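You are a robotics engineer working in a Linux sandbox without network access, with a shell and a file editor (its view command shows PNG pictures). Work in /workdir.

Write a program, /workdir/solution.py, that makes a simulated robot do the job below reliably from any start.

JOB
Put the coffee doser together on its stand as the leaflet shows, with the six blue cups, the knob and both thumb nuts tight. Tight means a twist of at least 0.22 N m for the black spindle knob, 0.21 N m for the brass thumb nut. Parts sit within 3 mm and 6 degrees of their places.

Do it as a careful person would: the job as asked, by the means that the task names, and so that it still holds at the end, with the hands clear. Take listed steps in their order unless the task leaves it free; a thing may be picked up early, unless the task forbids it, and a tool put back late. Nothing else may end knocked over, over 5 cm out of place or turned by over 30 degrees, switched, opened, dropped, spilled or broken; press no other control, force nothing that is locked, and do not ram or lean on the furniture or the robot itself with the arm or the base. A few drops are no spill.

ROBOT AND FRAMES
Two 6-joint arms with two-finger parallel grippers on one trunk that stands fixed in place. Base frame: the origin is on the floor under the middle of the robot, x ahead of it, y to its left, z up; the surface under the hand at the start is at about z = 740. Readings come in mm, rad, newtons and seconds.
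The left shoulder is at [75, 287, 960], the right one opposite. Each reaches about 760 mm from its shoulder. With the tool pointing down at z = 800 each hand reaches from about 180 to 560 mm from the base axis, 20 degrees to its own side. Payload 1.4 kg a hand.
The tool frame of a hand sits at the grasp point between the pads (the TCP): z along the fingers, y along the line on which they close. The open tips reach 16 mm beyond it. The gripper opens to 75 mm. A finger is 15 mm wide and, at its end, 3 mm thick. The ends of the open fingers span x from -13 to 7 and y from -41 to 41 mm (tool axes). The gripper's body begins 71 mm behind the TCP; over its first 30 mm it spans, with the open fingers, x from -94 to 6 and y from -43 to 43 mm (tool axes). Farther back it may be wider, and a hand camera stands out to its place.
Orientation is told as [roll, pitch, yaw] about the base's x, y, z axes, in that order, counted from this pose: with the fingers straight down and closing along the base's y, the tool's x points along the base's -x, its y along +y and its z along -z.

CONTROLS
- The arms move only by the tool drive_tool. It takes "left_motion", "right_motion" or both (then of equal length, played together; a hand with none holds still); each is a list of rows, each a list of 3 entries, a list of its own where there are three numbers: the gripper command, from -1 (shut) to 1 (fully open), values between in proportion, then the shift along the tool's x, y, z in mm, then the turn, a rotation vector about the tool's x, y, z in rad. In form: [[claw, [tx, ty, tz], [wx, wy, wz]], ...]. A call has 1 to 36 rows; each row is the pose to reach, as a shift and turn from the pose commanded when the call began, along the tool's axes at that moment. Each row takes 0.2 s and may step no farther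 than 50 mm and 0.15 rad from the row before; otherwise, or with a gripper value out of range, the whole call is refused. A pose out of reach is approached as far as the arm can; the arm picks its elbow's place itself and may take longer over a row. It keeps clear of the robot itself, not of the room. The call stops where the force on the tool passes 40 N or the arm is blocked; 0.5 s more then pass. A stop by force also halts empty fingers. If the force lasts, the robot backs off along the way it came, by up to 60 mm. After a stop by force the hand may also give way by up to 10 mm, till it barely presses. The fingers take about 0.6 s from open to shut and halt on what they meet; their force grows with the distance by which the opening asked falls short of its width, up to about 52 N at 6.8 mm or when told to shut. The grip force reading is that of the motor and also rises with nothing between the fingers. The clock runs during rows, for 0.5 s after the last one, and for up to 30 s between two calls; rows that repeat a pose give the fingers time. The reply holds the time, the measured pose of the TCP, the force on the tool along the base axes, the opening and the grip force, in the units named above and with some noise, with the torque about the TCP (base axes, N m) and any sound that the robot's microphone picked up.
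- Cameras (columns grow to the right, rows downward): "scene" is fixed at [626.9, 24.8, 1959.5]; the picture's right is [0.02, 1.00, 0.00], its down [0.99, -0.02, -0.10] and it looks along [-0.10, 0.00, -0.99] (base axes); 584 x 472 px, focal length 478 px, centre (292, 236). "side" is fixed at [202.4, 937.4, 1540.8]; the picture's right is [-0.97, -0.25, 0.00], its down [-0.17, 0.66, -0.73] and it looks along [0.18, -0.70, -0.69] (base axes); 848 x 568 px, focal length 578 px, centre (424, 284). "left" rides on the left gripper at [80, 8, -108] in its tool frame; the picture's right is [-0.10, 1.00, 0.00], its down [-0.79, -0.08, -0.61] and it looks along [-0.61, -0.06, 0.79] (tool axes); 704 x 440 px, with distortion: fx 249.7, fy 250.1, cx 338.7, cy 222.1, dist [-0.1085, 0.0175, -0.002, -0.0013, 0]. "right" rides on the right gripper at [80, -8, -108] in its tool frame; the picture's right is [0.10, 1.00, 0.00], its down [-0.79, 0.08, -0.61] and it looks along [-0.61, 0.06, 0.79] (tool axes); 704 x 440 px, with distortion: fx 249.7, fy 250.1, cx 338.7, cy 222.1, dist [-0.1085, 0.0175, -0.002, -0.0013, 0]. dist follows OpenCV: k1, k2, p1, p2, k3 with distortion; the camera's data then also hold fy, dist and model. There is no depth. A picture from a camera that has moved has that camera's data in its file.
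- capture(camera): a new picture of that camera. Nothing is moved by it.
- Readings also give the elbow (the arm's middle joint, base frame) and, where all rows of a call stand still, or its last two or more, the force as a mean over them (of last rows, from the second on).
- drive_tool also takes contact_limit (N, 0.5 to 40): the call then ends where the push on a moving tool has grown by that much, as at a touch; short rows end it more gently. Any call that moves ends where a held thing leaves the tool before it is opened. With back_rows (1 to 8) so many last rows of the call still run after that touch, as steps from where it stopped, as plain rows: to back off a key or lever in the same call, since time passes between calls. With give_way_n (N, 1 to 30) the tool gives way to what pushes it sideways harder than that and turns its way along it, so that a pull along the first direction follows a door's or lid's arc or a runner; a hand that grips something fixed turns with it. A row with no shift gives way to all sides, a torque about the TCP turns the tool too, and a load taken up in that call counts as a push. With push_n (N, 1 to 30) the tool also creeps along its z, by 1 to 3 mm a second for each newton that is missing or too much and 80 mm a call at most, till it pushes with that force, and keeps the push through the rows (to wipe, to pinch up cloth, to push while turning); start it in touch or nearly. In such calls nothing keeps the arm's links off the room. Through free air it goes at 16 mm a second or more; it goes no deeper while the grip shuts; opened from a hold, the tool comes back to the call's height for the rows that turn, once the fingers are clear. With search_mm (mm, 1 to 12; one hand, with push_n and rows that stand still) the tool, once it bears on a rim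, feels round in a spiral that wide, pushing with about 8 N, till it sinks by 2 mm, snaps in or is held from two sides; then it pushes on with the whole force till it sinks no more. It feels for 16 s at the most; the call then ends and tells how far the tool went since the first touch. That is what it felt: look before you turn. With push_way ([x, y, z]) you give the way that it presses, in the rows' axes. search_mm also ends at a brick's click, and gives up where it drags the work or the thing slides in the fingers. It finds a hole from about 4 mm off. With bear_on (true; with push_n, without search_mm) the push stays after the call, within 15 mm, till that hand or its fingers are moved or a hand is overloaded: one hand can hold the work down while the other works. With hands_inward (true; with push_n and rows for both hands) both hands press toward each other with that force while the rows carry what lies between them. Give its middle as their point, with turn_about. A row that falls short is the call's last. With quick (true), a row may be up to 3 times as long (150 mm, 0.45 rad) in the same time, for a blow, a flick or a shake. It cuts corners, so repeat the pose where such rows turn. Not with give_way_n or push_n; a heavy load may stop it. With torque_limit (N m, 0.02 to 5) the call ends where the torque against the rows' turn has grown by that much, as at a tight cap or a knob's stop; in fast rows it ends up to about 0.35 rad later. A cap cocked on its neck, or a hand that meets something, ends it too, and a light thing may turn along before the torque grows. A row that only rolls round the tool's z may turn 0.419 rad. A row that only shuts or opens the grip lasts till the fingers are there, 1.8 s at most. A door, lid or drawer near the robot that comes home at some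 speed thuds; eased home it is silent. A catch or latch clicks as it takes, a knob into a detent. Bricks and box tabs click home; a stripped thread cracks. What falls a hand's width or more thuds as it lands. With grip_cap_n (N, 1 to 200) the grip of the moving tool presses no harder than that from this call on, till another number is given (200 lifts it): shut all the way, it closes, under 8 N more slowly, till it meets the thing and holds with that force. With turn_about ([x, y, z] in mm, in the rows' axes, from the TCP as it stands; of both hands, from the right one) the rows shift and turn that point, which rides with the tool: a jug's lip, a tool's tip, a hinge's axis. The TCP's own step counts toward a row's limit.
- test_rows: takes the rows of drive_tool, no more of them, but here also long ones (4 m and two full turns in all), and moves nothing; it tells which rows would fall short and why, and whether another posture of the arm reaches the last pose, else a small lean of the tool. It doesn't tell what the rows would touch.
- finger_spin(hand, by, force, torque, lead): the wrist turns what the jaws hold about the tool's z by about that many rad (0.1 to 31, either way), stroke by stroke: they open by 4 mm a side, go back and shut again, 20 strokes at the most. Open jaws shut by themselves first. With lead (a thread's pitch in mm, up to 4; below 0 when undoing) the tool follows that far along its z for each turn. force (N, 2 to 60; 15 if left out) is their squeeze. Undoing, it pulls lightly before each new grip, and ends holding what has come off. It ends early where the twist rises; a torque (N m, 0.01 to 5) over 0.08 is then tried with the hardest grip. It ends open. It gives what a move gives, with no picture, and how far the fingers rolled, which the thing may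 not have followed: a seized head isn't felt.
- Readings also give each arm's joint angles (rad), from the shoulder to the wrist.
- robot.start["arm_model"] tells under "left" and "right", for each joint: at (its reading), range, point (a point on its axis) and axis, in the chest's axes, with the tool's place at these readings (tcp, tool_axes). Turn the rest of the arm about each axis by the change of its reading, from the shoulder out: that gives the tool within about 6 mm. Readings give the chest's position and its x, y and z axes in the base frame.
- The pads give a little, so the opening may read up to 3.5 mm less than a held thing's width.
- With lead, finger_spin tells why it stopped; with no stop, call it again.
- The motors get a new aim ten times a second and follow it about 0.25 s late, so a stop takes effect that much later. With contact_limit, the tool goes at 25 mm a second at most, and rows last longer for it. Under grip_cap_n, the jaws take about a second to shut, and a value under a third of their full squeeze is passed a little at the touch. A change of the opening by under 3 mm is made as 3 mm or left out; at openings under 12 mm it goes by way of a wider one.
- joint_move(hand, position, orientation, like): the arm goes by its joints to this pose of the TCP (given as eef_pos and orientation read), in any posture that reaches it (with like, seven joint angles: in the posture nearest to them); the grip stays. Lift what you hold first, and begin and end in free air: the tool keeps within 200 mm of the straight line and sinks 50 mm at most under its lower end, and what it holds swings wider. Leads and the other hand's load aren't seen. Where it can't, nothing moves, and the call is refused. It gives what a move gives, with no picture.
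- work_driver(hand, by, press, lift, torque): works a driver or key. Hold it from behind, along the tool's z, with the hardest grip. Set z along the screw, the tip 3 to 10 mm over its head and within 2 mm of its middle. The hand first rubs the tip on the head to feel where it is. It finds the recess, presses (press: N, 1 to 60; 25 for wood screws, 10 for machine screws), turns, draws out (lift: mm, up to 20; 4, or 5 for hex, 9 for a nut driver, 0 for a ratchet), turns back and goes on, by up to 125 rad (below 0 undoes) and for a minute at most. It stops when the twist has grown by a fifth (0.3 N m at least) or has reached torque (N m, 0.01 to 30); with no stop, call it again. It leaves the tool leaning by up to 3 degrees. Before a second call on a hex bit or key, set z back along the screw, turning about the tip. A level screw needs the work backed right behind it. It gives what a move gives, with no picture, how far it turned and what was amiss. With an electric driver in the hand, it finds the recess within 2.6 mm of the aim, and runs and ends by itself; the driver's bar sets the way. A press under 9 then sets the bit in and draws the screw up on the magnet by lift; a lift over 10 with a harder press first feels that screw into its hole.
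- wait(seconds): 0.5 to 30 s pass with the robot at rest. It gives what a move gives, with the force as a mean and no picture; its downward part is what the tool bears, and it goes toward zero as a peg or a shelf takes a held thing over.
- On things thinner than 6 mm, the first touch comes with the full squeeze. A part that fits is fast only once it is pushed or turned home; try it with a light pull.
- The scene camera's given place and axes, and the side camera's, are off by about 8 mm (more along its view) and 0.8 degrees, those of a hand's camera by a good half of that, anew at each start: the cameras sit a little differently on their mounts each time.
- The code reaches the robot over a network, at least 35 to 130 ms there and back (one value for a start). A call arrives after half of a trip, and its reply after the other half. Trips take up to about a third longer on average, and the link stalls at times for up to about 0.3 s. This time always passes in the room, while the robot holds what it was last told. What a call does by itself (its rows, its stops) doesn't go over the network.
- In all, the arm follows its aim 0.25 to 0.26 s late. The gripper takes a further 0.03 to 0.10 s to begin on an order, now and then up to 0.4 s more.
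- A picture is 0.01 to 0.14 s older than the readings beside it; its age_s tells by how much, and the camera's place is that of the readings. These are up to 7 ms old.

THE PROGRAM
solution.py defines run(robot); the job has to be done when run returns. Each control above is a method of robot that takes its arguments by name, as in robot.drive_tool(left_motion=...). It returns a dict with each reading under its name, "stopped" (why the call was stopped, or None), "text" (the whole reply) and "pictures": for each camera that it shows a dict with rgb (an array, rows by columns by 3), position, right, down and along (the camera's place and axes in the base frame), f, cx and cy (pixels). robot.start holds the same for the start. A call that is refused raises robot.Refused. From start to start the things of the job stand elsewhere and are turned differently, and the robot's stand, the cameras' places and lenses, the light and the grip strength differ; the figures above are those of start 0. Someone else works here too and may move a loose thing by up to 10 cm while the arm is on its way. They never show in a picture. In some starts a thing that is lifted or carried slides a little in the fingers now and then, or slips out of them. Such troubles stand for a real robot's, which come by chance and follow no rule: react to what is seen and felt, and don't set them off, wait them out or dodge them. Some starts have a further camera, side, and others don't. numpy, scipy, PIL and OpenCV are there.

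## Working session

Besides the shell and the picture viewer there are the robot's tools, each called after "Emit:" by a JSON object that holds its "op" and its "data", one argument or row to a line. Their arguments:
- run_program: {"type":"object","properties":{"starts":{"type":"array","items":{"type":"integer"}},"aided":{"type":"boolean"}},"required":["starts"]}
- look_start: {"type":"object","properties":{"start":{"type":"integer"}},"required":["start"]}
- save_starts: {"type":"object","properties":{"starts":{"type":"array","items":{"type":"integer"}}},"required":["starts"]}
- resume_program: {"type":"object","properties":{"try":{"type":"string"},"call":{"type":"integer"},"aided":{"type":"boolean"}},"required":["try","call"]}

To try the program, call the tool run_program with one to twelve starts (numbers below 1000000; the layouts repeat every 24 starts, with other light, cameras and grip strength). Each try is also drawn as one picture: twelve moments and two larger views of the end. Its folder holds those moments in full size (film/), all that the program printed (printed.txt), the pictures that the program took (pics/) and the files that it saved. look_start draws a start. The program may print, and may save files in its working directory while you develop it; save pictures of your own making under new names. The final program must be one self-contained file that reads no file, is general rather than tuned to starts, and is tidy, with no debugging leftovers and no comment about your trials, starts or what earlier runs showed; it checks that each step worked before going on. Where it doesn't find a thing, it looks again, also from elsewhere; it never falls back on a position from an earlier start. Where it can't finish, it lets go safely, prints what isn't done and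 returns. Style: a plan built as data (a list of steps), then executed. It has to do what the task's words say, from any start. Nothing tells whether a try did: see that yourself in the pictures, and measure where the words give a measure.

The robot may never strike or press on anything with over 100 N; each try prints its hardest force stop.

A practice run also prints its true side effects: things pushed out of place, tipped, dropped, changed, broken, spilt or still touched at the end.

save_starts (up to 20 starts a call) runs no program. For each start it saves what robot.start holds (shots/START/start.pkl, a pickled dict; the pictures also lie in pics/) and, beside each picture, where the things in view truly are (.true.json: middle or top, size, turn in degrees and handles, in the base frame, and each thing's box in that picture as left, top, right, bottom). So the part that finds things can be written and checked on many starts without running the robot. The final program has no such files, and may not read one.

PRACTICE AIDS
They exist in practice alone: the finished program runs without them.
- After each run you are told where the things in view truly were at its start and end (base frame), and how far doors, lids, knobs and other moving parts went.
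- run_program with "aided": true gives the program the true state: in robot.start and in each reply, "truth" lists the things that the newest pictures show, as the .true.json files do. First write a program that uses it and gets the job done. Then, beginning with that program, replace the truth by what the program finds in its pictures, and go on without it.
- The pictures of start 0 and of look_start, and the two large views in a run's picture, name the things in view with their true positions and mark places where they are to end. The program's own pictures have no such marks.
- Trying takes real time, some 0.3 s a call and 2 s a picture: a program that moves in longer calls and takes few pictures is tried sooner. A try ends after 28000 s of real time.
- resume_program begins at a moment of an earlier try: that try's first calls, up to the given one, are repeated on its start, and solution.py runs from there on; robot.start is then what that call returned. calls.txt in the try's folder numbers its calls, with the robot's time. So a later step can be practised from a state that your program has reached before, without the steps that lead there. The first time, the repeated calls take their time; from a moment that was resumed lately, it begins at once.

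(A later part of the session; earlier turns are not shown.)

```bash
cd /workdir; cat src/a_geometry.py src/b_solids.py src/c_parts.py
```

```text
"""Puts the coffee doser together on its stand.

Parts are found by matching edge and colour models to the pictures.  Each arm is calibrated against the stand with
its own camera.  PLAN lists the leaflet's steps; `run` carries them out one by one and checks each of them.
Lengths are in mm and angles in rad.  A pose is a 4 x 4 matrix; a twist is a shift and a rotation vector.
"""
from collections import namedtuple
from itertools import product

import cv2
import numpy as np
from scipy.spatial import ConvexHull
from scipy.spatial.transform import Rotation

TABLE = 740.0
DEG = np.pi / 180
UP = np.array([0.0, 0.0, 1.0])


# ---------------------------------------------------------------- poses

def norm(v):
    return np.linalg.norm(v, axis=-1)


def unit(v):
    return np.asarray(v, float) / (norm(v)[..., None] + 1e-12)


def wrap(angle, period=2 * np.pi):
    return (angle + period / 2) % period - period / 2


def shift(x=0.0, y=0.0, z=0.0):
    T = np.tile(np.eye(4), np.broadcast(x, y, z).shape + (1, 1))
    T[..., 0, 3], T[..., 1, 3], T[..., 2, 3] = x, y, z
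    return T


def turn(axis, angle):
    """A turn about the x, y or z axis (0, 1 or 2)."""
    T = np.tile(np.eye(4), np.shape(angle) + (1, 1))
    i, j = (axis + 1) % 3, (axis + 2) % 3
    T[..., i, i] = T[..., j, j] = np.cos(angle)
    T[..., j, i] = np.sin(angle)
    T[..., i, j] = -np.sin(angle)
    return T


def upright(x, y, z, yaw=0.0):
    return shift(x, y, z) @ turn(2, yaw)


def frame(position, axes):
    T = shift(*position)
    T[:3, :3] = axes
    return T


def inv(T):
    return np.linalg.inv(T)


def apply(T, points):
    return np.asarray(points, float) @ np.swapaxes(T[..., :3, :3], -1, -2) + T[..., None, :3, 3]


def origin(T):
    return T[..., :3, 3]


def yaw_of(T):
    return np.arctan2(T[..., 1, 0] - T[..., 0, 1], T[..., 0, 0] + T[..., 1, 1])


def tilt_of(T):
    return np.arccos(np.clip(T[..., 2, 2], -1, 1))


def twisted(T, twist):
    """The pose shifted, and turned about its own origin, along the outer axes."""
    twist = np.asarray(twist, float)
    R = Rotation.from_rotvec(twist[..., 3:].reshape(-1, 3)).as_matrix().reshape(twist.shape[:-1] + (3, 3))
    out = np.tile(np.eye(4), np.broadcast_shapes(T.shape[:-2], twist.shape[:-1]) + (1, 1))
    out[..., :3, :3], out[..., :3, 3] = R @ T[..., :3, :3], origin(T) + twist[..., :3]
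    return out


def between(A, B):
    """The twist that takes pose A to pose B."""
    R = B[..., :3, :3] @ np.swapaxes(A[..., :3, :3], -1, -2)
    w = Rotation.from_matrix(R.reshape(-1, 3, 3)).as_rotvec().reshape(R.shape[:-2] + (3,))
    return np.concatenate([origin(B) - origin(A), w], -1)


def spread(*sigmas):
    return np.diag(np.square(np.array(sigmas, float)) + 1e-12)


# ---------------------------------------------------------------- kinematics

SIDE = {'left': 1.0, 'right': -1.0}
DOWN = np.diag([-1.0, 1.0, -1.0, 1.0])
JOINT_LOW = np.array([-2.583, -1.535, 0.30, -1.535, 0.035, -2.059])
JOINT_HIGH = np.array([3.019, 2.059, 3.054, 1.535, 3.106, 2.059])
UPPER_ARM, FOREARM, FOREARM_BEND, WRIST = 264.0, np.hypot(245, 60), np.arctan2(60, 245), 74.0
TOOL = DOWN @ shift(44, 0, 166.3)


def shoulder(side):
    return np.array([60.0, 300.0 * side, 960.0])


def chain(side, q):
    """The tool's pose, and a point on and the direction of each joint's axis."""
    q, quarter = np.moveaxis(np.asarray(q, float), -1, 0), np.pi / 2
    T1 = shift(*shoulder(side)) @ turn(2, -side * q[0])
    T2 = T1 @ shift(x=20) @ turn(1, q[1])
    T3 = T2 @ shift(z=UPPER_ARM) @ turn(1, q[2] - quarter)
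    T4 = T3 @ shift(245, 0, 60) @ turn(1, q[3] - quarter)
    T5 = T4 @ shift(z=-WRIST) @ turn(0, side * (q[4] - quarter))
    T6 = T5 @ turn(2, side * q[5])
    points = np.stack([origin(T) for T in (T1, T2, T3, T4, T5, T6)], -2)
    axes = [-side * T1[..., :3, 2], T2[..., :3, 1], T3[..., :3, 1], T4[..., :3, 1], side * T5[..., :3, 0],
            side * T6[..., :3, 2]]
    return T6 @ TOOL, points, np.stack(axes, -2)


def jacobian(side, q, point):
    _, points, axes = chain(side, q)
    return np.swapaxes(np.concatenate([np.cross(axes, point[..., None, :] - points), axes], -1), -1, -2)


def solve_joints(side, T):
    """Joint angles for a tool pose; where it is too far away, the elbow's angle comes out below its range."""
    T = T @ inv(TOOL)
    x, y, z = np.moveaxis(origin(T) - shoulder(side), -1, 0)
    azimuth = np.arctan2(y, x)
    M = turn(2, -azimuth) @ T
    pitch = np.arctan2(M[..., 0, 2], M[..., 2, 2])
    r, z = np.hypot(x, y) - 20 + WRIST * np.sin(pitch), z + WRIST * np.cos(pitch)
    c = np.clip((r * r + z * z - UPPER_ARM ** 2 - FOREARM ** 2) / (2 * UPPER_ARM * FOREARM), -1, 1)
    q2 = np.arctan2(r, z) - np.arctan2(FOREARM * np.sqrt(1 - c * c), UPPER_ARM + FOREARM * c)
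    q3 = np.arccos(c) + FOREARM_BEND
    q5 = np.pi / 2 - side * np.arcsin(np.clip(M[..., 1, 2], -1, 1))
    q6 = side * np.arctan2(M[..., 1, 0], M[..., 1, 1])
    return np.stack([-side * azimuth, q2, q3, pitch - q2 - q3 + np.pi, q5, q6], -1)


def joint_margin(q):
    """How far the joints are from their limits, and the elbow from being straight."""
    return np.minimum(np.minimum(q - JOINT_LOW, JOINT_HIGH - q).min(-1), 0.6 * (q[..., 2] - 0.42))


def pointing(yaw, lean):
    """The tool's axes when it faces along `yaw` with the fingers leaning outward from straight down."""
    return turn(2, yaw) @ turn(1, -np.asarray(lean, float)) @ DOWN


# ---------------------------------------------------------------- solids

def segment(a, b, step):
    a, b = np.asarray(a, float), np.asarray(b, float)
    n = max(2, int(norm(b - a) / step + 0.37))
    return a + (np.arange(n)[:, None] + 0.5) / n * (b - a), np.tile(unit(b - a), (n, 1))


def ring(radius, n=6, start=0.0):
    a = start + np.arange(n) * 2 * np.pi / n
    return radius * np.c_[np.cos(a), np.sin(a)]


def box(x0, x1, y0, y1):
    return [(x0, y0), (x1, y0), (x1, y1), (x0, y1)]


def clip_rays(distance, rate, near=0.0, far=1.0):
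    """The stretch of each ray that lies behind all of some planes."""
    rate = np.where(np.abs(rate) < 1e-9, 1e-9, rate)
    t = -distance / rate
    return (np.maximum(near, np.where(rate < 0, t, -np.inf).max(1)),
            np.minimum(far, np.where(rate > 0, t, np.inf).min(1)))


class Round:
    """A cylinder or cone along z with through holes.  `show` names the edges that show: bottom, top, sides."""

    def __init__(self, z0, z1, r0, r1=None, at=(0, 0), holes=(), show='bts'):
        self.z0, self.z1, self.r0, self.r1 = z0, z1, r0, r0 if r1 is None else r1
        self.at, self.holes, self.show = np.array(at, float), holes, show
        self.slope = (self.r1 - r0) / (z1 - z0)
        self.reach = norm(self.at) + max(r0, self.r1)

    def radius(self, z):
        return self.r0 + self.slope * (z - self.z0)

    def edges(self, eye, step):
        out = []
        for key, z in (('b', self.z0), ('t', self.z1)):
            if key in self.show:
                u = ring(1, max(12, int(2 * np.pi * self.radius(z) / step + 0.37)))
                out.append((np.c_[self.at + self.radius(z) * u, np.full(len(u), z)], np.c_[-u[:, 1], u[:, 0], 0 * u[:, 0]]))
        d = eye[:2] - self.at
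        k = self.radius(eye[2]) / (norm(d) + 1e-9)
        if 's' in self.show and abs(k) < 1:
            for a in np.arctan2(d[1], d[0]) + np.arccos(k) * np.array([1, -1]):
                u = np.array([np.cos(a), np.sin(a)])
                out.append(segment([*(self.at + self.r0 * u), self.z0], [*(self.at + self.r1 * u), self.z1], step))
        return out + [e for hole in self.holes for e in hole.edges(eye, step)]

    def sideways(self, P):
        return norm(P[..., :2] - self.at) - self.radius(np.clip(P[..., 2], self.z0, self.z1))

    def distance(self, P):
        side, high = self.sideways(P), np.maximum(self.z0 - P[..., 2], P[..., 2] - self.z1)
        return np.hypot(np.maximum(side, 0), np.maximum(high, 0)) + np.minimum(np.maximum(side, high), 0)

    def stretch(self, P, D, near, far, skin):
        r, dr = self.radius(P[:, 2]) - skin, self.slope * D[:, 2]
        p, d = P[:, :2] - self.at, D[:, :2]
        a = np.maximum((d * d).sum(1) - dr * dr, 1e-6)
        b, c = (p * d).sum(1) - r * dr, (p * p).sum(1) - r * r
        root = np.sqrt(np.maximum(b * b - a * c, 0))
        return np.maximum(near, (-b - root) / a), np.minimum(far, (-b + root) / a)

    def blocks(self, P, D, skin=0.3):
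        """Which of the rays from P to P + D pass through the solid."""
        near, far = clip_rays(np.c_[self.z0 - P[:, 2], P[:, 2] - self.z1] + skin, np.c_[-D[:, 2], D[:, 2]])
        near, far = self.stretch(P, D, near, far, skin)
        hit = near < far
        i = np.flatnonzero(hit)
        for hole in self.holes if len(i) else ():
            enters, leaves = (hole.sideways(P[i] + t[i, None] * D[i]) < skin for t in (near, far))
            hit[i[enters & leaves]] = False
        return hit


class Prism(Round):
    """A convex outline, counter-clockwise, raised along z."""

    def __init__(self, z0, z1, corners, holes=(), show='bts'):
        self.z0, self.z1, self.corners, self.holes, self.show = z0, z1, np.array(corners, float), holes, show
        along = unit(np.roll(self.corners, -1, 0) - self.corners)
        self.normals = np.c_[along[:, 1], -along[:, 0]]
        self.offsets = (self.normals * self.corners).sum(1)
        self.reach = norm(self.corners).max()

    def edges(self, eye, step):
        out = []
        for a, b in zip(self.corners, np.roll(self.corners, -1, 0)):
            out += [segment([*a, z], [*b, z], step) for key, z in (('b', self.z0), ('t', self.z1)) if key in self.show]
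            if 's' in self.show:
                out.append(segment([*a, self.z0], [*a, self.z1], step))
        return out + [e for hole in self.holes for e in hole.edges(eye, step)]

    def sideways(self, P):
        return (P[..., :2] @ self.normals.T - self.offsets).max(-1)

    def stretch(self, P, D, near, far, skin):
        return clip_rays(P[:, :2] @ self.normals.T - self.offsets + skin, D[:, :2] @ self.normals.T, near, far)


class Hull:
    """The convex hull of some points."""

    def __init__(self, points):
        hull = ConvexHull(np.array(points, float))
        self.planes, self.facets = hull.equations, hull.points[hull.simplices]

    def blocks(self, P, D, skin=-0.5):
        near, far = clip_rays(P @ self.planes[:, :3].T + self.planes[:, 3] + skin, D @ self.planes[:, :3].T)
        return near < far

    def surface(self, step):
        points = []
        for a, b, c in self.facets:
            n = int(max(norm(b - a), norm(c - a), norm(c - b)) / step * 1.5) + 1
            points += [a + (i * (b - a) + j * (c - a)) / n for i in range(n + 1) for j in range(n + 1 - i)]
        points = np.vstack([self.facets.reshape(-1, 3), points])
        return points[np.unique(np.round(points / step), axis=0, return_index=True)[1]]


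def hidden(solids, P, eye):
    hit = np.zeros(len(P), bool)
    for solid in solids:
        hit |= solid.blocks(P, eye - P)
    return hit


def outline(solids, eye, step):
    """Points on the edges that are seen from `eye`, and the edges' directions there."""
    P, T = (np.vstack(a) for a in zip(*[e for solid in solids for e in solid.edges(eye, step)]))
    seen = ~hidden(solids, P, eye)
    return P[seen], T[seen]


# ---------------------------------------------------------------- the things on the table

# period: the turn after which it looks the same (0 if round).  count: how many there are.
Kind = namedtuple('Kind', 'solids colour period count')
POSTS = [(52.0, 97.0), (52.0, -97.0)]
POCKETS = ring(52.0)
HEXAGON = ring(1.0, start=30 * DEG)

KINDS = {
    'stand': Kind([
        Prism(0, 11.6, box(-94.5, 94.5, -129.6, 129.6)),
        Prism(11.0, 12.0, box(-91.5, -79.5, -49.8, 49.8), show='t'),
        Round(11.6, 45.0, 75.9, holes=[Round(0, 45.0, 13.6, at=(-52.4, 0), show='t')]),
        Round(45.0, 51.7, 3.8, at=(0, 60.0), show='ts'),
        Round(45.0, 65.3, 9.6, show='ts'),
        Prism(65.3, 111.2, 9.3 * HEXAGON, show='ts'),
        Round(111.2, 129.2, 4.8, show='ts'),
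        *[Round(11.6, 57.6, 10.8, at=post) for post in POSTS],
        *[Round(57.6, 128.0, 3.9, at=post, show='ts') for post in POSTS]], 'grey', 2 * np.pi, 1),
    'platform': Kind([Prism(830.0, 895.0, box(-200.0, 162.0, -445.0, 445.0))], 'black', 2 * np.pi, 0),
    'leaflet': Kind([Prism(-210.0, 210.0, [(0, 0), (152.0, 0), (151.0, 265.0), (0, 5.0)])], 'white', 2 * np.pi, 1),
    'plate': Kind([
        Round(0, 9.8, 78.0, holes=[Round(0, 9.8, 13.6, at=(-52.4, 0), show='bt'),
                                   Round(0, 9.8, 4.1, at=(0, 60.0), show='t')]),
        Round(9.8, 22.0, 13.0, holes=[Round(0, 22.0, 9.7, show='t')])], 'white', 2 * np.pi, 1),
    'disc': Kind([
        Round(0, 6.7, 74.0, holes=[Round(0, 6.7, 15.2, at=pocket, show='bt') for pocket in POCKETS]),
        Round(6.7, 24.0, 15.7, holes=[Prism(0, 24.0, 9.7 * HEXAGON, show='t')])], 'gold', np.pi / 3, 1),
    'rotor': Kind([
        Round(0, 7.7, 74.0, holes=[Round(0, 7.7, 15.3, at=pocket, show='bt') for pocket in POCKETS]),
        Round(7.7, 36.0, 18.9, holes=[Prism(0, 36.0, 9.7 * HEXAGON, show='t')])], 'grey', np.pi / 3, 1),
    'bridge': Kind([
        Prism(0, 12.0, [(-109.0, -23.1), (109.0, -23.1), (114.0, -18.1), (114.0, 18.1), (109.0, 23.1), (-109.0, 23.1),
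                        (-114.0, 18.1), (-114.0, -18.1)], show='bt',
              holes=[Round(0, 12.0, 14.9, show='bt'), Round(0, 12.0, 4.4, at=(97.0, 0), show='t'),
                     Round(0, 12.0, 4.4, at=(-97.0, 0), show='t')])], 'grey', np.pi, 1),
    'lid': Kind([
        Round(0, 7.0, 35.0, show='bs'),
        Round(7.0, 10.0, 41.5),
        Round(10.0, 18.3, 6.0, show=''),
        Round(18.3, 31.0, 11.2)], 'black', 0, 1),
    'holder': Kind([
        Prism(0, 3.0, box(-24.0, 24.0, -46.0, 46.0), show='t'),
        Prism(3.0, 19.0, box(-24.5, 24.5, -24.5, 24.5), holes=[Round(0, 19.0, 15.0, show='t')], show='bt')],
        'grey', np.pi, 1),
    'cup': Kind([
        Round(0, 8.0, 14.3, show='bs'),
        Round(8.0, 36.0, 16.4),
        Round(36.0, 44.0, 14.3, holes=[Round(0, 44.0, 11.8, show='t')], show='ts')], 'blue', 0, 6),
    'red cup': Kind([
        Round(0, 8.0, 14.3, show='bs'),
        Round(8.0, 24.0, 16.4),
        Round(24.0, 32.0, 14.3, holes=[Round(0, 32.0, 11.8, show='t')], show='ts')], 'red', 0, 2),
    'knob': Kind([
        Round(0, 8.5, 10.0, show='bs'),
        Round(8.5, 21.5, 19.5)], 'black', 0, 1),
    'nut': Kind([
        Round(0, 5.6, 9.0, show='bs'),
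        Round(5.6, 15.0, 13.8, holes=[Round(0, 15.0, 4.1, show='t')])], 'gold', 0, 2),
    'spacer': Kind([Round(0, 45.0, 10.6, holes=[Round(0, 45.0, 4.2, show='t')])], 'black', 0, 2),
    'hopper': Kind([
        Round(0, 13.0, 13.5, show='bs'),
        Round(13.0, 31.0, 18.6, show='bs'),
        Round(31.0, 63.4, 18.6, 40.2, show='s'),
        Round(63.4, 84.0, 40.2)], 'clear', 0, 1),
}


class Thing:
    """Something on the table.  Its state is fixed, loose, held or placed."""

    def __init__(self, name, pose):
        self.name, self.kind, self.pose = name, KINDS[name], pose
        self.state = 'fixed' if name in ('stand', 'platform', 'leaflet', 'holder') else 'loose'
        self.solids = self.kind.solids
        self.low, self.high = min(s.z0 for s in self.solids), max(s.z1 for s in self.solids)
        self.reach, self.waist = max((s.reach, s.z0) for s in self.solids)
        self.size = np.hypot(self.reach, (self.high - self.low) / 2)

    def middle(self):
        return apply(self.pose, [[0, 0, (self.low + self.high) / 2]])[0]

    def local(self, points):
        return apply(inv(self.pose), points)

    def distance(self, points):
        P = self.local(points)
        return np.min([solid.distance(P) for solid in self.solids], 0)

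    def hides(self, points, eye):
        to_middle = self.middle() - eye
        near = norm(np.cross(unit(points - eye), to_middle)) < self.size
        hit = np.zeros(len(points), bool)
        if near.any() and self.kind.colour != 'clear':
            hit[near] = hidden(self.solids, self.local(points[near]), self.local([eye])[0])
        return hit


# ---------------------------------------------------------------- the gripper, in its tool frame

# A finger's corners as x, distance from its inner face, and z.
TIP, KNEE, HEEL = (6.37, 1.91, 13.02), (7.23, 6.25, -14.65), (7.88, 20.58, -50.61)
PAD_BACK, PAD_FRONT, BLADE = (4.71, 0, 14.89), (-7.86, 0, 14.4), (-44.28, 0, -39.81)
FINGER = [Hull([TIP, KNEE, PAD_BACK, PAD_FRONT, (-7.9, 2, 13), (7.2, 0, -14.65), (-27.4, 0, -14.65), (-27.4, 5, -14.65)]),
          Hull([KNEE, HEEL, BLADE, (7.2, 0, -14.65), (-27.4, 0, -14.65), (-27.4, 5, -14.65), (-44.3, 10, -39.8)]
               + [(x, y, -71) for x in (7.9, -60) for y in (0, 20.6)])]
BODY = [Hull(list(product((-94, 8), (-45, 45), (-101, -66)))), Hull(list(product((-80, -8), (-36, 36), (-175, -101))))]
CAMERA = np.array([[-0.0972, -0.7869, -0.6094, 80], [0.9953, -0.0771, -0.0592, 8], [-0.0004, -0.6123, 0.7906, -108],
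                   [0, 0, 0, 1]])


def finger_frames(gap):
    return [shift(y=side * gap / 2) @ np.diag([1, side, 1, 1]) for side in (1.0, -1.0)]


def nominal_mount(side):
    T = np.diag([1, side, 1, 1]) @ CAMERA @ np.diag([side, 1, 1, 1])
    return frame(origin(T), Rotation.from_matrix(T[:3, :3]).as_matrix())
```

```bash
cd /workdir; cat src/d_vision.py
```

```text
# ---------------------------------------------------------------- pictures

def ramp(value, start, end):
    return np.clip((value - start) / (end - start), 0, 1)


class View:
    """A picture with its lens, its pose and whatever of the robot's hand stands in its way."""

    def __init__(self, picture):
        self.rgb = np.asarray(picture['rgb'], np.float32)
        self.height, self.width = self.rgb.shape[:2]
        self.focus = np.array([picture['f'], picture.get('fy', picture['f'])], float)
        self.centre = np.array([picture['cx'], picture['cy']], float)
        self.lens = np.array(picture.get('dist', np.zeros(5)), float)
        axes = np.array([picture['right'], picture['down'], picture['along']], float).T
        self.pose = frame(picture['position'], Rotation.from_matrix(axes).as_matrix())
        self.smooth = cv2.GaussianBlur(self.rgb, (0, 0), 0.7)
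        self.gx = cv2.Sobel(self.smooth, cv2.CV_32F, 1, 0, scale=1 / 8)
        self.gy = cv2.Sobel(self.smooth, cv2.CV_32F, 0, 1, scale=1 / 8)
        self.noise = max(float(np.median(np.sqrt((self.gx[::3, ::3] ** 2).mean(2)))), 0.25)
        self.mount = self.gap = self.table_colour = self.edge_maps = self.colour_maps = None

    def project(self, P):
        """Pixels of points in the camera's frame."""
        z = np.maximum(P[..., 2], 1e-3)
        x, y = np.clip(P[..., 0] / z, -2.6, 2.6), np.clip(P[..., 1] / z, -2.6, 2.6)
        k1, k2, p1, p2, k3 = self.lens
        r2 = x * x + y * y
        k = 1 + r2 * (k1 + r2 * (k2 + r2 * k3))
        u, v = x * k + 2 * p1 * x * y + p2 * (r2 + 2 * x * x), y * k + p1 * (r2 + 2 * y * y) + 2 * p2 * x * y
        return np.stack([u, v], -1) * self.focus + self.centre

    def pixels(self, points):
        return self.project(apply(inv(self.pose), points))

    def inside(self, uv, border=4):
        return ((uv > border) & (uv < np.array([self.width, self.height]) - border)).all(-1)

    def normals(self, points, directions):
        t = unit(self.pixels(points + 0.05 * directions) - self.pixels(points))
        return np.stack([-t[..., 1], t[..., 0]], -1)

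    def sees(self, points, things=()):
        """Which points lie in the picture and behind neither the hand nor one of the things."""
        seen, eye = self.inside(self.pixels(points)), origin(self.pose)
        if self.mount is not None:
            P, lens = apply(self.mount @ inv(self.pose), points), origin(self.mount)
            seen &= (P[:, 2] - lens[2]) > 0.62 * (lens[0] - P[:, 0])
            for finger in finger_frames(self.gap):
                seen[seen] = ~hidden(FINGER, apply(inv(finger), P[seen]), apply(inv(finger), [lens])[0])
        for thing in things:
            seen[seen] = ~thing.hides(points[seen], eye)
        return seen

    def sight(self, points, things):
        """The pixels of a block of points, and which of them are seen; with `things` None, nothing hides them."""
        uv = self.pixels(points)
        return uv, self.inside(uv) if things is None else self.sees(points.reshape(-1, 3), things).reshape(uv.shape[:-1])

    def sample(self, image, uv):
        uv = np.atleast_3d(uv).astype(np.float32)
        return cv2.remap(image, uv[..., 0], uv[..., 1], cv2.INTER_LINEAR, borderMode=cv2.BORDER_REPLICATE)

    def match(self, uv, normals, blur):
        """How far along its normal each point lies from the nearest clear edge, and how sure that is."""
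        offsets = np.arange(-np.ceil(2.5 * blur), np.ceil(2.5 * blur) + 0.1, 0.5)
        nx, ny = normals[:, None, :1], normals[:, None, 1:]
        at, tangent = uv[:, None] + offsets[:, None] * normals[:, None], np.concatenate([-ny, nx], -1)
        gx, gy = (np.mean([self.sample(g, at + s * tangent) for s in (-1.3, 0, 1.3)], 0) for g in (self.gx, self.gy))
        across, along = (np.sqrt((g ** 2).mean(2)) for g in (gx * nx + gy * ny, gy * nx - gx * ny))
        before, here, after = across[:, :-2], across[:, 1:-1], across[:, 2:]
        where = offsets[1:-1] + np.clip((before - after) / np.minimum(4 * (before - 2 * here + after), -1e-9), -0.25, 0.25)
        strength = np.maximum(across - along, 0)[:, 1:-1]
        weight = (here >= before) * (here > after) * (strength / (strength + 6 * self.noise)) ** 2
        weight = weight * np.exp(-0.5 * (where / blur) ** 2)
        total = weight.sum(1)
        return (weight * where).sum(1) / (total + 1e-9), total / (total + 0.12)

    def edge_score(self, uv, normals):
        """How much more edge than usual runs across each normal."""
        if self.edge_maps is None:
            maps = []
            for c, s in ring(1, 16)[:8].tolist():
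                across, along = (np.sqrt((g ** 2).mean(2)) for g in (self.gx * c + self.gy * s, self.gy * c - self.gx * s))
                strength = np.maximum(across - along, 0)
                strength = cv2.GaussianBlur(strength / (strength + 5 * self.noise), (0, 0), 1.0)
                maps.append(strength - cv2.blur(strength, (15, 15)))
            self.edge_maps = np.array(maps) * 4
        way = np.round(np.arctan2(normals[..., 1], normals[..., 0]) * 8 / np.pi).astype(int) % 8
        return self.edge_maps[(way, *self.index(uv))]

    def index(self, uv):
        uv = (uv + 0.5).astype(int)
        return np.clip(uv[..., 1], 0, self.height - 1), np.clip(uv[..., 0], 0, self.width - 1)

    def measure_table(self, things=()):
        points = np.array(list(product(range(280, 700, 12), range(-560, 560, 12), [TABLE])))
        return np.median(self.smooth[self.index(self.pixels(points[self.sees(points, things)]))], 0)

    def colour_score(self, colour, uv):
        """How much each pixel looks like that colour; all are told by their difference from the table's."""
        if self.colour_maps is None:
            r, g, b = np.moveaxis(np.log((self.smooth + 6) / (self.table_colour + 6)), 2, 0)
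            light, blue, green = (r + g + b) / 3, b - r, g - (r + b) / 2
            plain = ramp(blue, -0.55, -0.4) * ramp(blue, 0.25, 0.1)
            grey = plain * ramp(blue, -0.05, -0.12)
            table = ramp(blue, -0.16, -0.08) * ramp(blue, 0.25, 0.12) * ramp(light, -0.9, -0.6)
            self.colour_maps = dict(
                blue=ramp(blue, 0.1, 0.35), gold=ramp(blue, -0.3, -0.55) * ramp(green, -0.08, 0.02),
                red=ramp(blue, -0.25, -0.5) * ramp(green, -0.08, -0.2), black=plain * ramp(light, -0.25, -0.55),
                white=grey * ramp(light, -0.15, 0.15), grey=grey * ramp(light, -1.0, -0.6), table=table,
                clear=table, light=light)
        return self.colour_maps[colour][self.index(uv)]


# ---------------------------------------------------------------- fitting models to a picture

def visible_edges(view, thing, things):
    """Points and directions, in the thing's own frame, of those of its edges that the picture should show.

    With `things` None, nothing hides them."""
    eye = origin(view.pose)
    step = max(1.2, 3 * norm(thing.middle() - eye) / view.focus[0])
    P, T = outline(thing.solids, thing.local([eye])[0], step)
    if things is None:
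        return P, T
    seen = view.sees(apply(thing.pose, P), [other for other in things if other is not thing])
    return P[seen], T[seen]


def adjust(view, things, doubts, camera_doubt, blurs=(3, 2, 1.5, 1, 1), others=()):
    """Moves the camera and the things, each as far as its covariance allows, so that their edges meet the picture's.

    Things with no covariance in `doubts` stay, a held thing goes with the camera, and `others` only hide things.
    Returns how surely each point on each thing's edges was found, and what the picture tells of the camera's pose.
    """
    free = [thing for thing in things if thing in doubts]
    prior = [np.linalg.inv(c) for c in [camera_doubt] + [doubts[thing] for thing in free]]
    moved, support = np.zeros(6 * len(prior)), {}
    H = np.zeros((len(moved), len(moved)))
    for i, blur in enumerate(blurs):
        if i in (0, len(blurs) - 2):
            edges = {thing: visible_edges(view, thing, [*things, *others]) for thing in things}
        H, b = np.zeros_like(H), np.zeros_like(moved)
        for k, weight in enumerate(prior):
            H[6 * k:6 * k + 6, 6 * k:6 * k + 6], b[6 * k:6 * k + 6] = weight, -weight @ moved[6 * k:6 * k + 6]
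        for thing, (P, T) in edges.items():
            if len(P) < 8:
                continue
            W = apply(thing.pose, P)
            uv, normals = view.pixels(W), view.normals(W, T @ thing.pose[:3, :3].T)
            offset, sure = view.match(uv, normals, blur)
            support[thing] = sure
            g = np.stack([((view.pixels(W + step) - uv) * normals).sum(1) / 0.01 for step in 0.01 * np.eye(3)], 1)
            J = np.zeros((len(P), len(moved)))
            if thing.state != 'held':
                J[:, :6] = -np.c_[g, np.cross(W - origin(view.pose), g)]
            if thing in doubts:
                k = 6 + 6 * free.index(thing)
                J[:, k:k + 6] = np.c_[g, np.cross(W - origin(thing.pose), g)]
            H += 0.4 * (J.T * sure) @ J
            b += 0.4 * (J.T * sure) @ offset
        step = np.linalg.solve(H, b) * (1.4 if blur > 1.5 else 1.0)
        moved += step
        for k, thing in enumerate(free):
            thing.pose = twisted(thing.pose, step[6 + 6 * k:12 + 6 * k])
        before, view.pose = view.pose, twisted(view.pose, step[:6])
        for thing in things:
            if thing.state == 'held':
                thing.pose = view.pose @ inv(before) @ thing.pose
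    return support, np.linalg.inv(np.linalg.inv(H)[:6, :6]) - prior[0]


def share(support, things):
    """The share of these things' edges that was found."""
    sure = np.concatenate([support.get(thing, []) for thing in things])
    return sure.mean() if len(sure) else 0.0


def lock_on(view, things, pivot, doubt, others=()):
    """Searches the twists about the pivot, within a wide covariance, for the move that brings the things' edges
    onto the picture's."""
    edges = [(thing, *visible_edges(view, thing, [*things, *others])) for thing in things]
    W = np.vstack([apply(thing.pose, P) for thing, P, _ in edges])
    T = np.vstack([T @ thing.pose[:3, :3].T for thing, _, T in edges])
    if len(W) < 8:
        return np.eye(4)
    W, T = W[::len(W) // 300 + 1], T[::len(W) // 300 + 1]
    normals, random = view.normals(W, T), np.random.default_rng(0)
    scatter, best = np.linalg.cholesky(doubt), np.zeros((1, 6))
    for count, scale in ((5000, 1.1), (60, 0.35), (60, 0.2), (40, 0.1), (40, 0.05)):
        tries = np.vstack([best, (best[:, None] + scale * random.normal(size=(len(best), count, 6)) @ scatter.T).reshape(-1, 6)])
        uv = view.pixels(apply(twisted(pivot, tries) @ inv(pivot), W))
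        best = tries[np.argsort(-(view.edge_score(uv, normals) * view.inside(uv)).sum(1))[:25]]
    return twisted(pivot, best[0]) @ inv(pivot)


def find_mount(view, mount):
    """Where the hand's camera sits, from the outline of the open fingers in its picture."""
    lines = [segment(a, b, 1.8) for a, b in ((TIP, KNEE), (KNEE, HEEL), (PAD_FRONT, PAD_BACK), (BLADE, PAD_FRONT))]
    P, T = (np.vstack(a) for a in zip(*lines))
    fingers = finger_frames(view.gap)
    W, T = np.vstack([apply(f, P) for f in fingers]), np.vstack([T @ f[:3, :3].T for f in fingers])
    view.pose = mount
    normals = view.normals(W, T)
    inward = np.repeat([view.pixels(apply(f, [(-5, 7, -30)]))[0] for f in fingers], len(P), 0) - view.pixels(W)
    inward = normals * np.sign((inward * normals).sum(1, keepdims=True))
    shifts = np.array(list(product(np.arange(-12, 12.1, 1.5), repeat=3)))
    uv, light = view.pixels(W - shifts[:, None]), np.log(view.smooth.mean(2) + 14)
    contrast = np.clip(view.sample(light, uv - 2 * inward) - view.sample(light, uv + 2 * inward), -0.3, 0.5).mean(1)
    view.pose = shift(*shifts[contrast.argmax()]) @ mount
    prior = np.linalg.inv(spread(4, 4, 4, 0.007, 0.007, 0.007))
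    for blur in (3, 2, 2, 1.5, 1, 1, 1):
        uv = view.pixels(W)
        offset, sure = view.match(uv, normals, blur)
        moved = view.project(apply(inv(twisted(view.pose, 1e-4 * np.eye(6))), W))
        J = ((moved - uv) * normals).sum(2) / 1e-4
        step = np.linalg.solve((J * sure) @ J.T + prior, (J * sure) @ offset + prior @ between(view.pose, mount))
        view.pose = twisted(view.pose, step)
    return view.pose


# ---------------------------------------------------------------- searching for things

def template(view, thing):
    """The thing's edges, and points inside and just outside its silhouette, along the outer axes."""
    eye, middle = origin(view.pose), thing.middle()
    pixel = norm(middle - eye) / view.focus[0]
    P, T = outline(thing.solids, thing.local([eye])[0], max(2.5 * pixel, thing.size / 7))
    u = unit(np.cross(middle - eye, [0.6, 0.8, 0.01]))
    v = unit(np.cross(middle - eye, u))
    grid = np.linspace(-1, 1, 21) * (1.15 * thing.size + 4 * pixel)
    plane = (middle + grid[:, None, None] * u + grid[:, None] * v).reshape(-1, 3)
    covered = hidden(thing.solids, thing.local(2 * plane - eye), thing.local([eye])[0]).reshape(21, 21).astype(np.uint8)
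    grown = [cv2.dilate(covered, np.ones((n, n), np.uint8)).ravel() > 0 for n in (3, 5)]
    inner, outer = plane[covered.ravel() > 0], plane[grown[1] & ~grown[0]]
    return apply(thing.pose, P), T @ thing.pose[:3, :3].T, inner[::len(inner) // 50 + 1], outer[::len(outer) // 40 + 1]


def seen_mean(values, seen):
    return (values * seen).sum(1) / np.maximum(seen.sum(1), 0.4 * seen.shape[1] + 1)


def likeness(view, thing, shifts, things=None):
    """How well the picture shows the thing at each of these shifts from its pose; hidden points don't count."""
    edges, directions, inner, outer = template(view, thing)
    (edges_at, edges_seen), (inner_at, inner_seen), (outer_at, outer_seen) = (
        view.sight(points + shifts[:, None], things) for points in (edges, inner, outer))
    colour, table = view.colour_score(thing.kind.colour, inner_at), view.colour_score('table', outer_at)
    if thing.kind.colour == 'clear':
        around = (view.colour_score('light', outer_at) * table).sum(1) / (table.sum(1) + 1e-6)
        colour = 1.6 * colour * ramp(around[:, None] - view.colour_score('light', inner_at), 0.03, 0.12)
    edge = view.edge_score(edges_at, view.normals(edges, directions))
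    return seen_mean(edge, edges_seen) + seen_mean(colour, inner_seen) * (0.6 + 0.4 * seen_mean(table, outer_seen))


def collides(thing, things):
    points = apply(thing.pose, outline(thing.solids, UP * 1e4, 8.0)[0])
    return any(norm(other.middle() - thing.middle()) < other.size + thing.size and other.distance(points).min() < -5
               for other in things) or any(other.name == thing.name and norm(other.middle() - thing.middle()) < 15
                                           for other in things)


def search(view, name, rest, spots, yaws, things, count=1):
    """The best places for such a thing among the spots on the table, as (score, thing), best first.

    `rest` is its pose at the table's origin, and `things` are those that are known to be there."""
    probe, found = Thing(name, rest), []
    spots = np.c_[spots, np.zeros(len(spots))]
    spots = spots[view.inside(view.pixels(spots + probe.middle()), -20)]
    if len(spots) == 0:
        return []
    hints = spots[:, None] + apply(rest, outline(probe.solids, UP * 1e4, probe.size / 2)[0][::4] * [0.7, 0.7, 1])
    spots = spots[view.colour_score(probe.kind.colour, view.pixels(hints)).mean(1) > 0.3]
    cell = norm(spots.mean(0) + probe.middle() - origin(view.pose)) / 6 if len(spots) else 1
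    cells = np.unique(np.round(spots / cell), axis=0, return_inverse=True)[1].ravel()
    for k, yaw in product(np.unique(cells), yaws):
        group = spots[cells == k]
        probe.pose = upright(*group.mean(0), yaw) @ rest
        scores = likeness(view, probe, group - group.mean(0))
        found += [(scores[i], group[i], yaw) for i in np.argsort(-scores)[:40]]
    tried, results = [], []
    for _, spot, yaw in sorted(found, key=lambda f: -f[0]):
        if len(tried) == 2 * count + 5:
            break
        probe = Thing(name, upright(*spot, yaw) @ rest)
        if all(norm(spot - other) > 0.6 * min(probe.size, 40) for other in tried) and not collides(probe, things):
            tried.append(spot)
            results.append((polish(view, probe, things, len(yaws) == 1), probe))
    best = []
    for score, probe in sorted(results, key=lambda r: -r[0]):
        if not collides(probe, things + [other for _, other in best]):
            best.append((score, probe))
    return best[:count]


def polish(view, thing, things, spin):
    """Fits a thing that lies on the table to the picture, after trying all of its turns if `spin`; gives its score."""
    if spin and thing.name in ('plate', 'rotor', 'disc'):
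        poses, scores = thing.pose @ turn(2, np.arange(0, thing.kind.period, 5 * DEG)), []
        adjust(view, [thing], {thing: ON_TABLE}, STILL, (2, 1.5), things)
        poses[:, :3, 3] = origin(thing.pose)
        for thing.pose in poses:
            scores.append(likeness(view, thing, np.zeros((1, 3)))[0])
        thing.pose = poses[np.argmax(scores)]
    adjust(view, [thing], {thing: ON_TABLE}, STILL, (2, 1.5, 1, 1), things)
    return likeness(view, thing, np.zeros((1, 3)), things)[0]


def grid(x0, x1, y0, y1, step):
    return np.array(list(product(np.arange(x0, x1 + 0.1, step), np.arange(y0, y1 + 0.1, step))))


STILL = spread(0, 0, 0, 0, 0, 0)
ON_TABLE = spread(4, 4, 0, 0, 0, 0.08)
```

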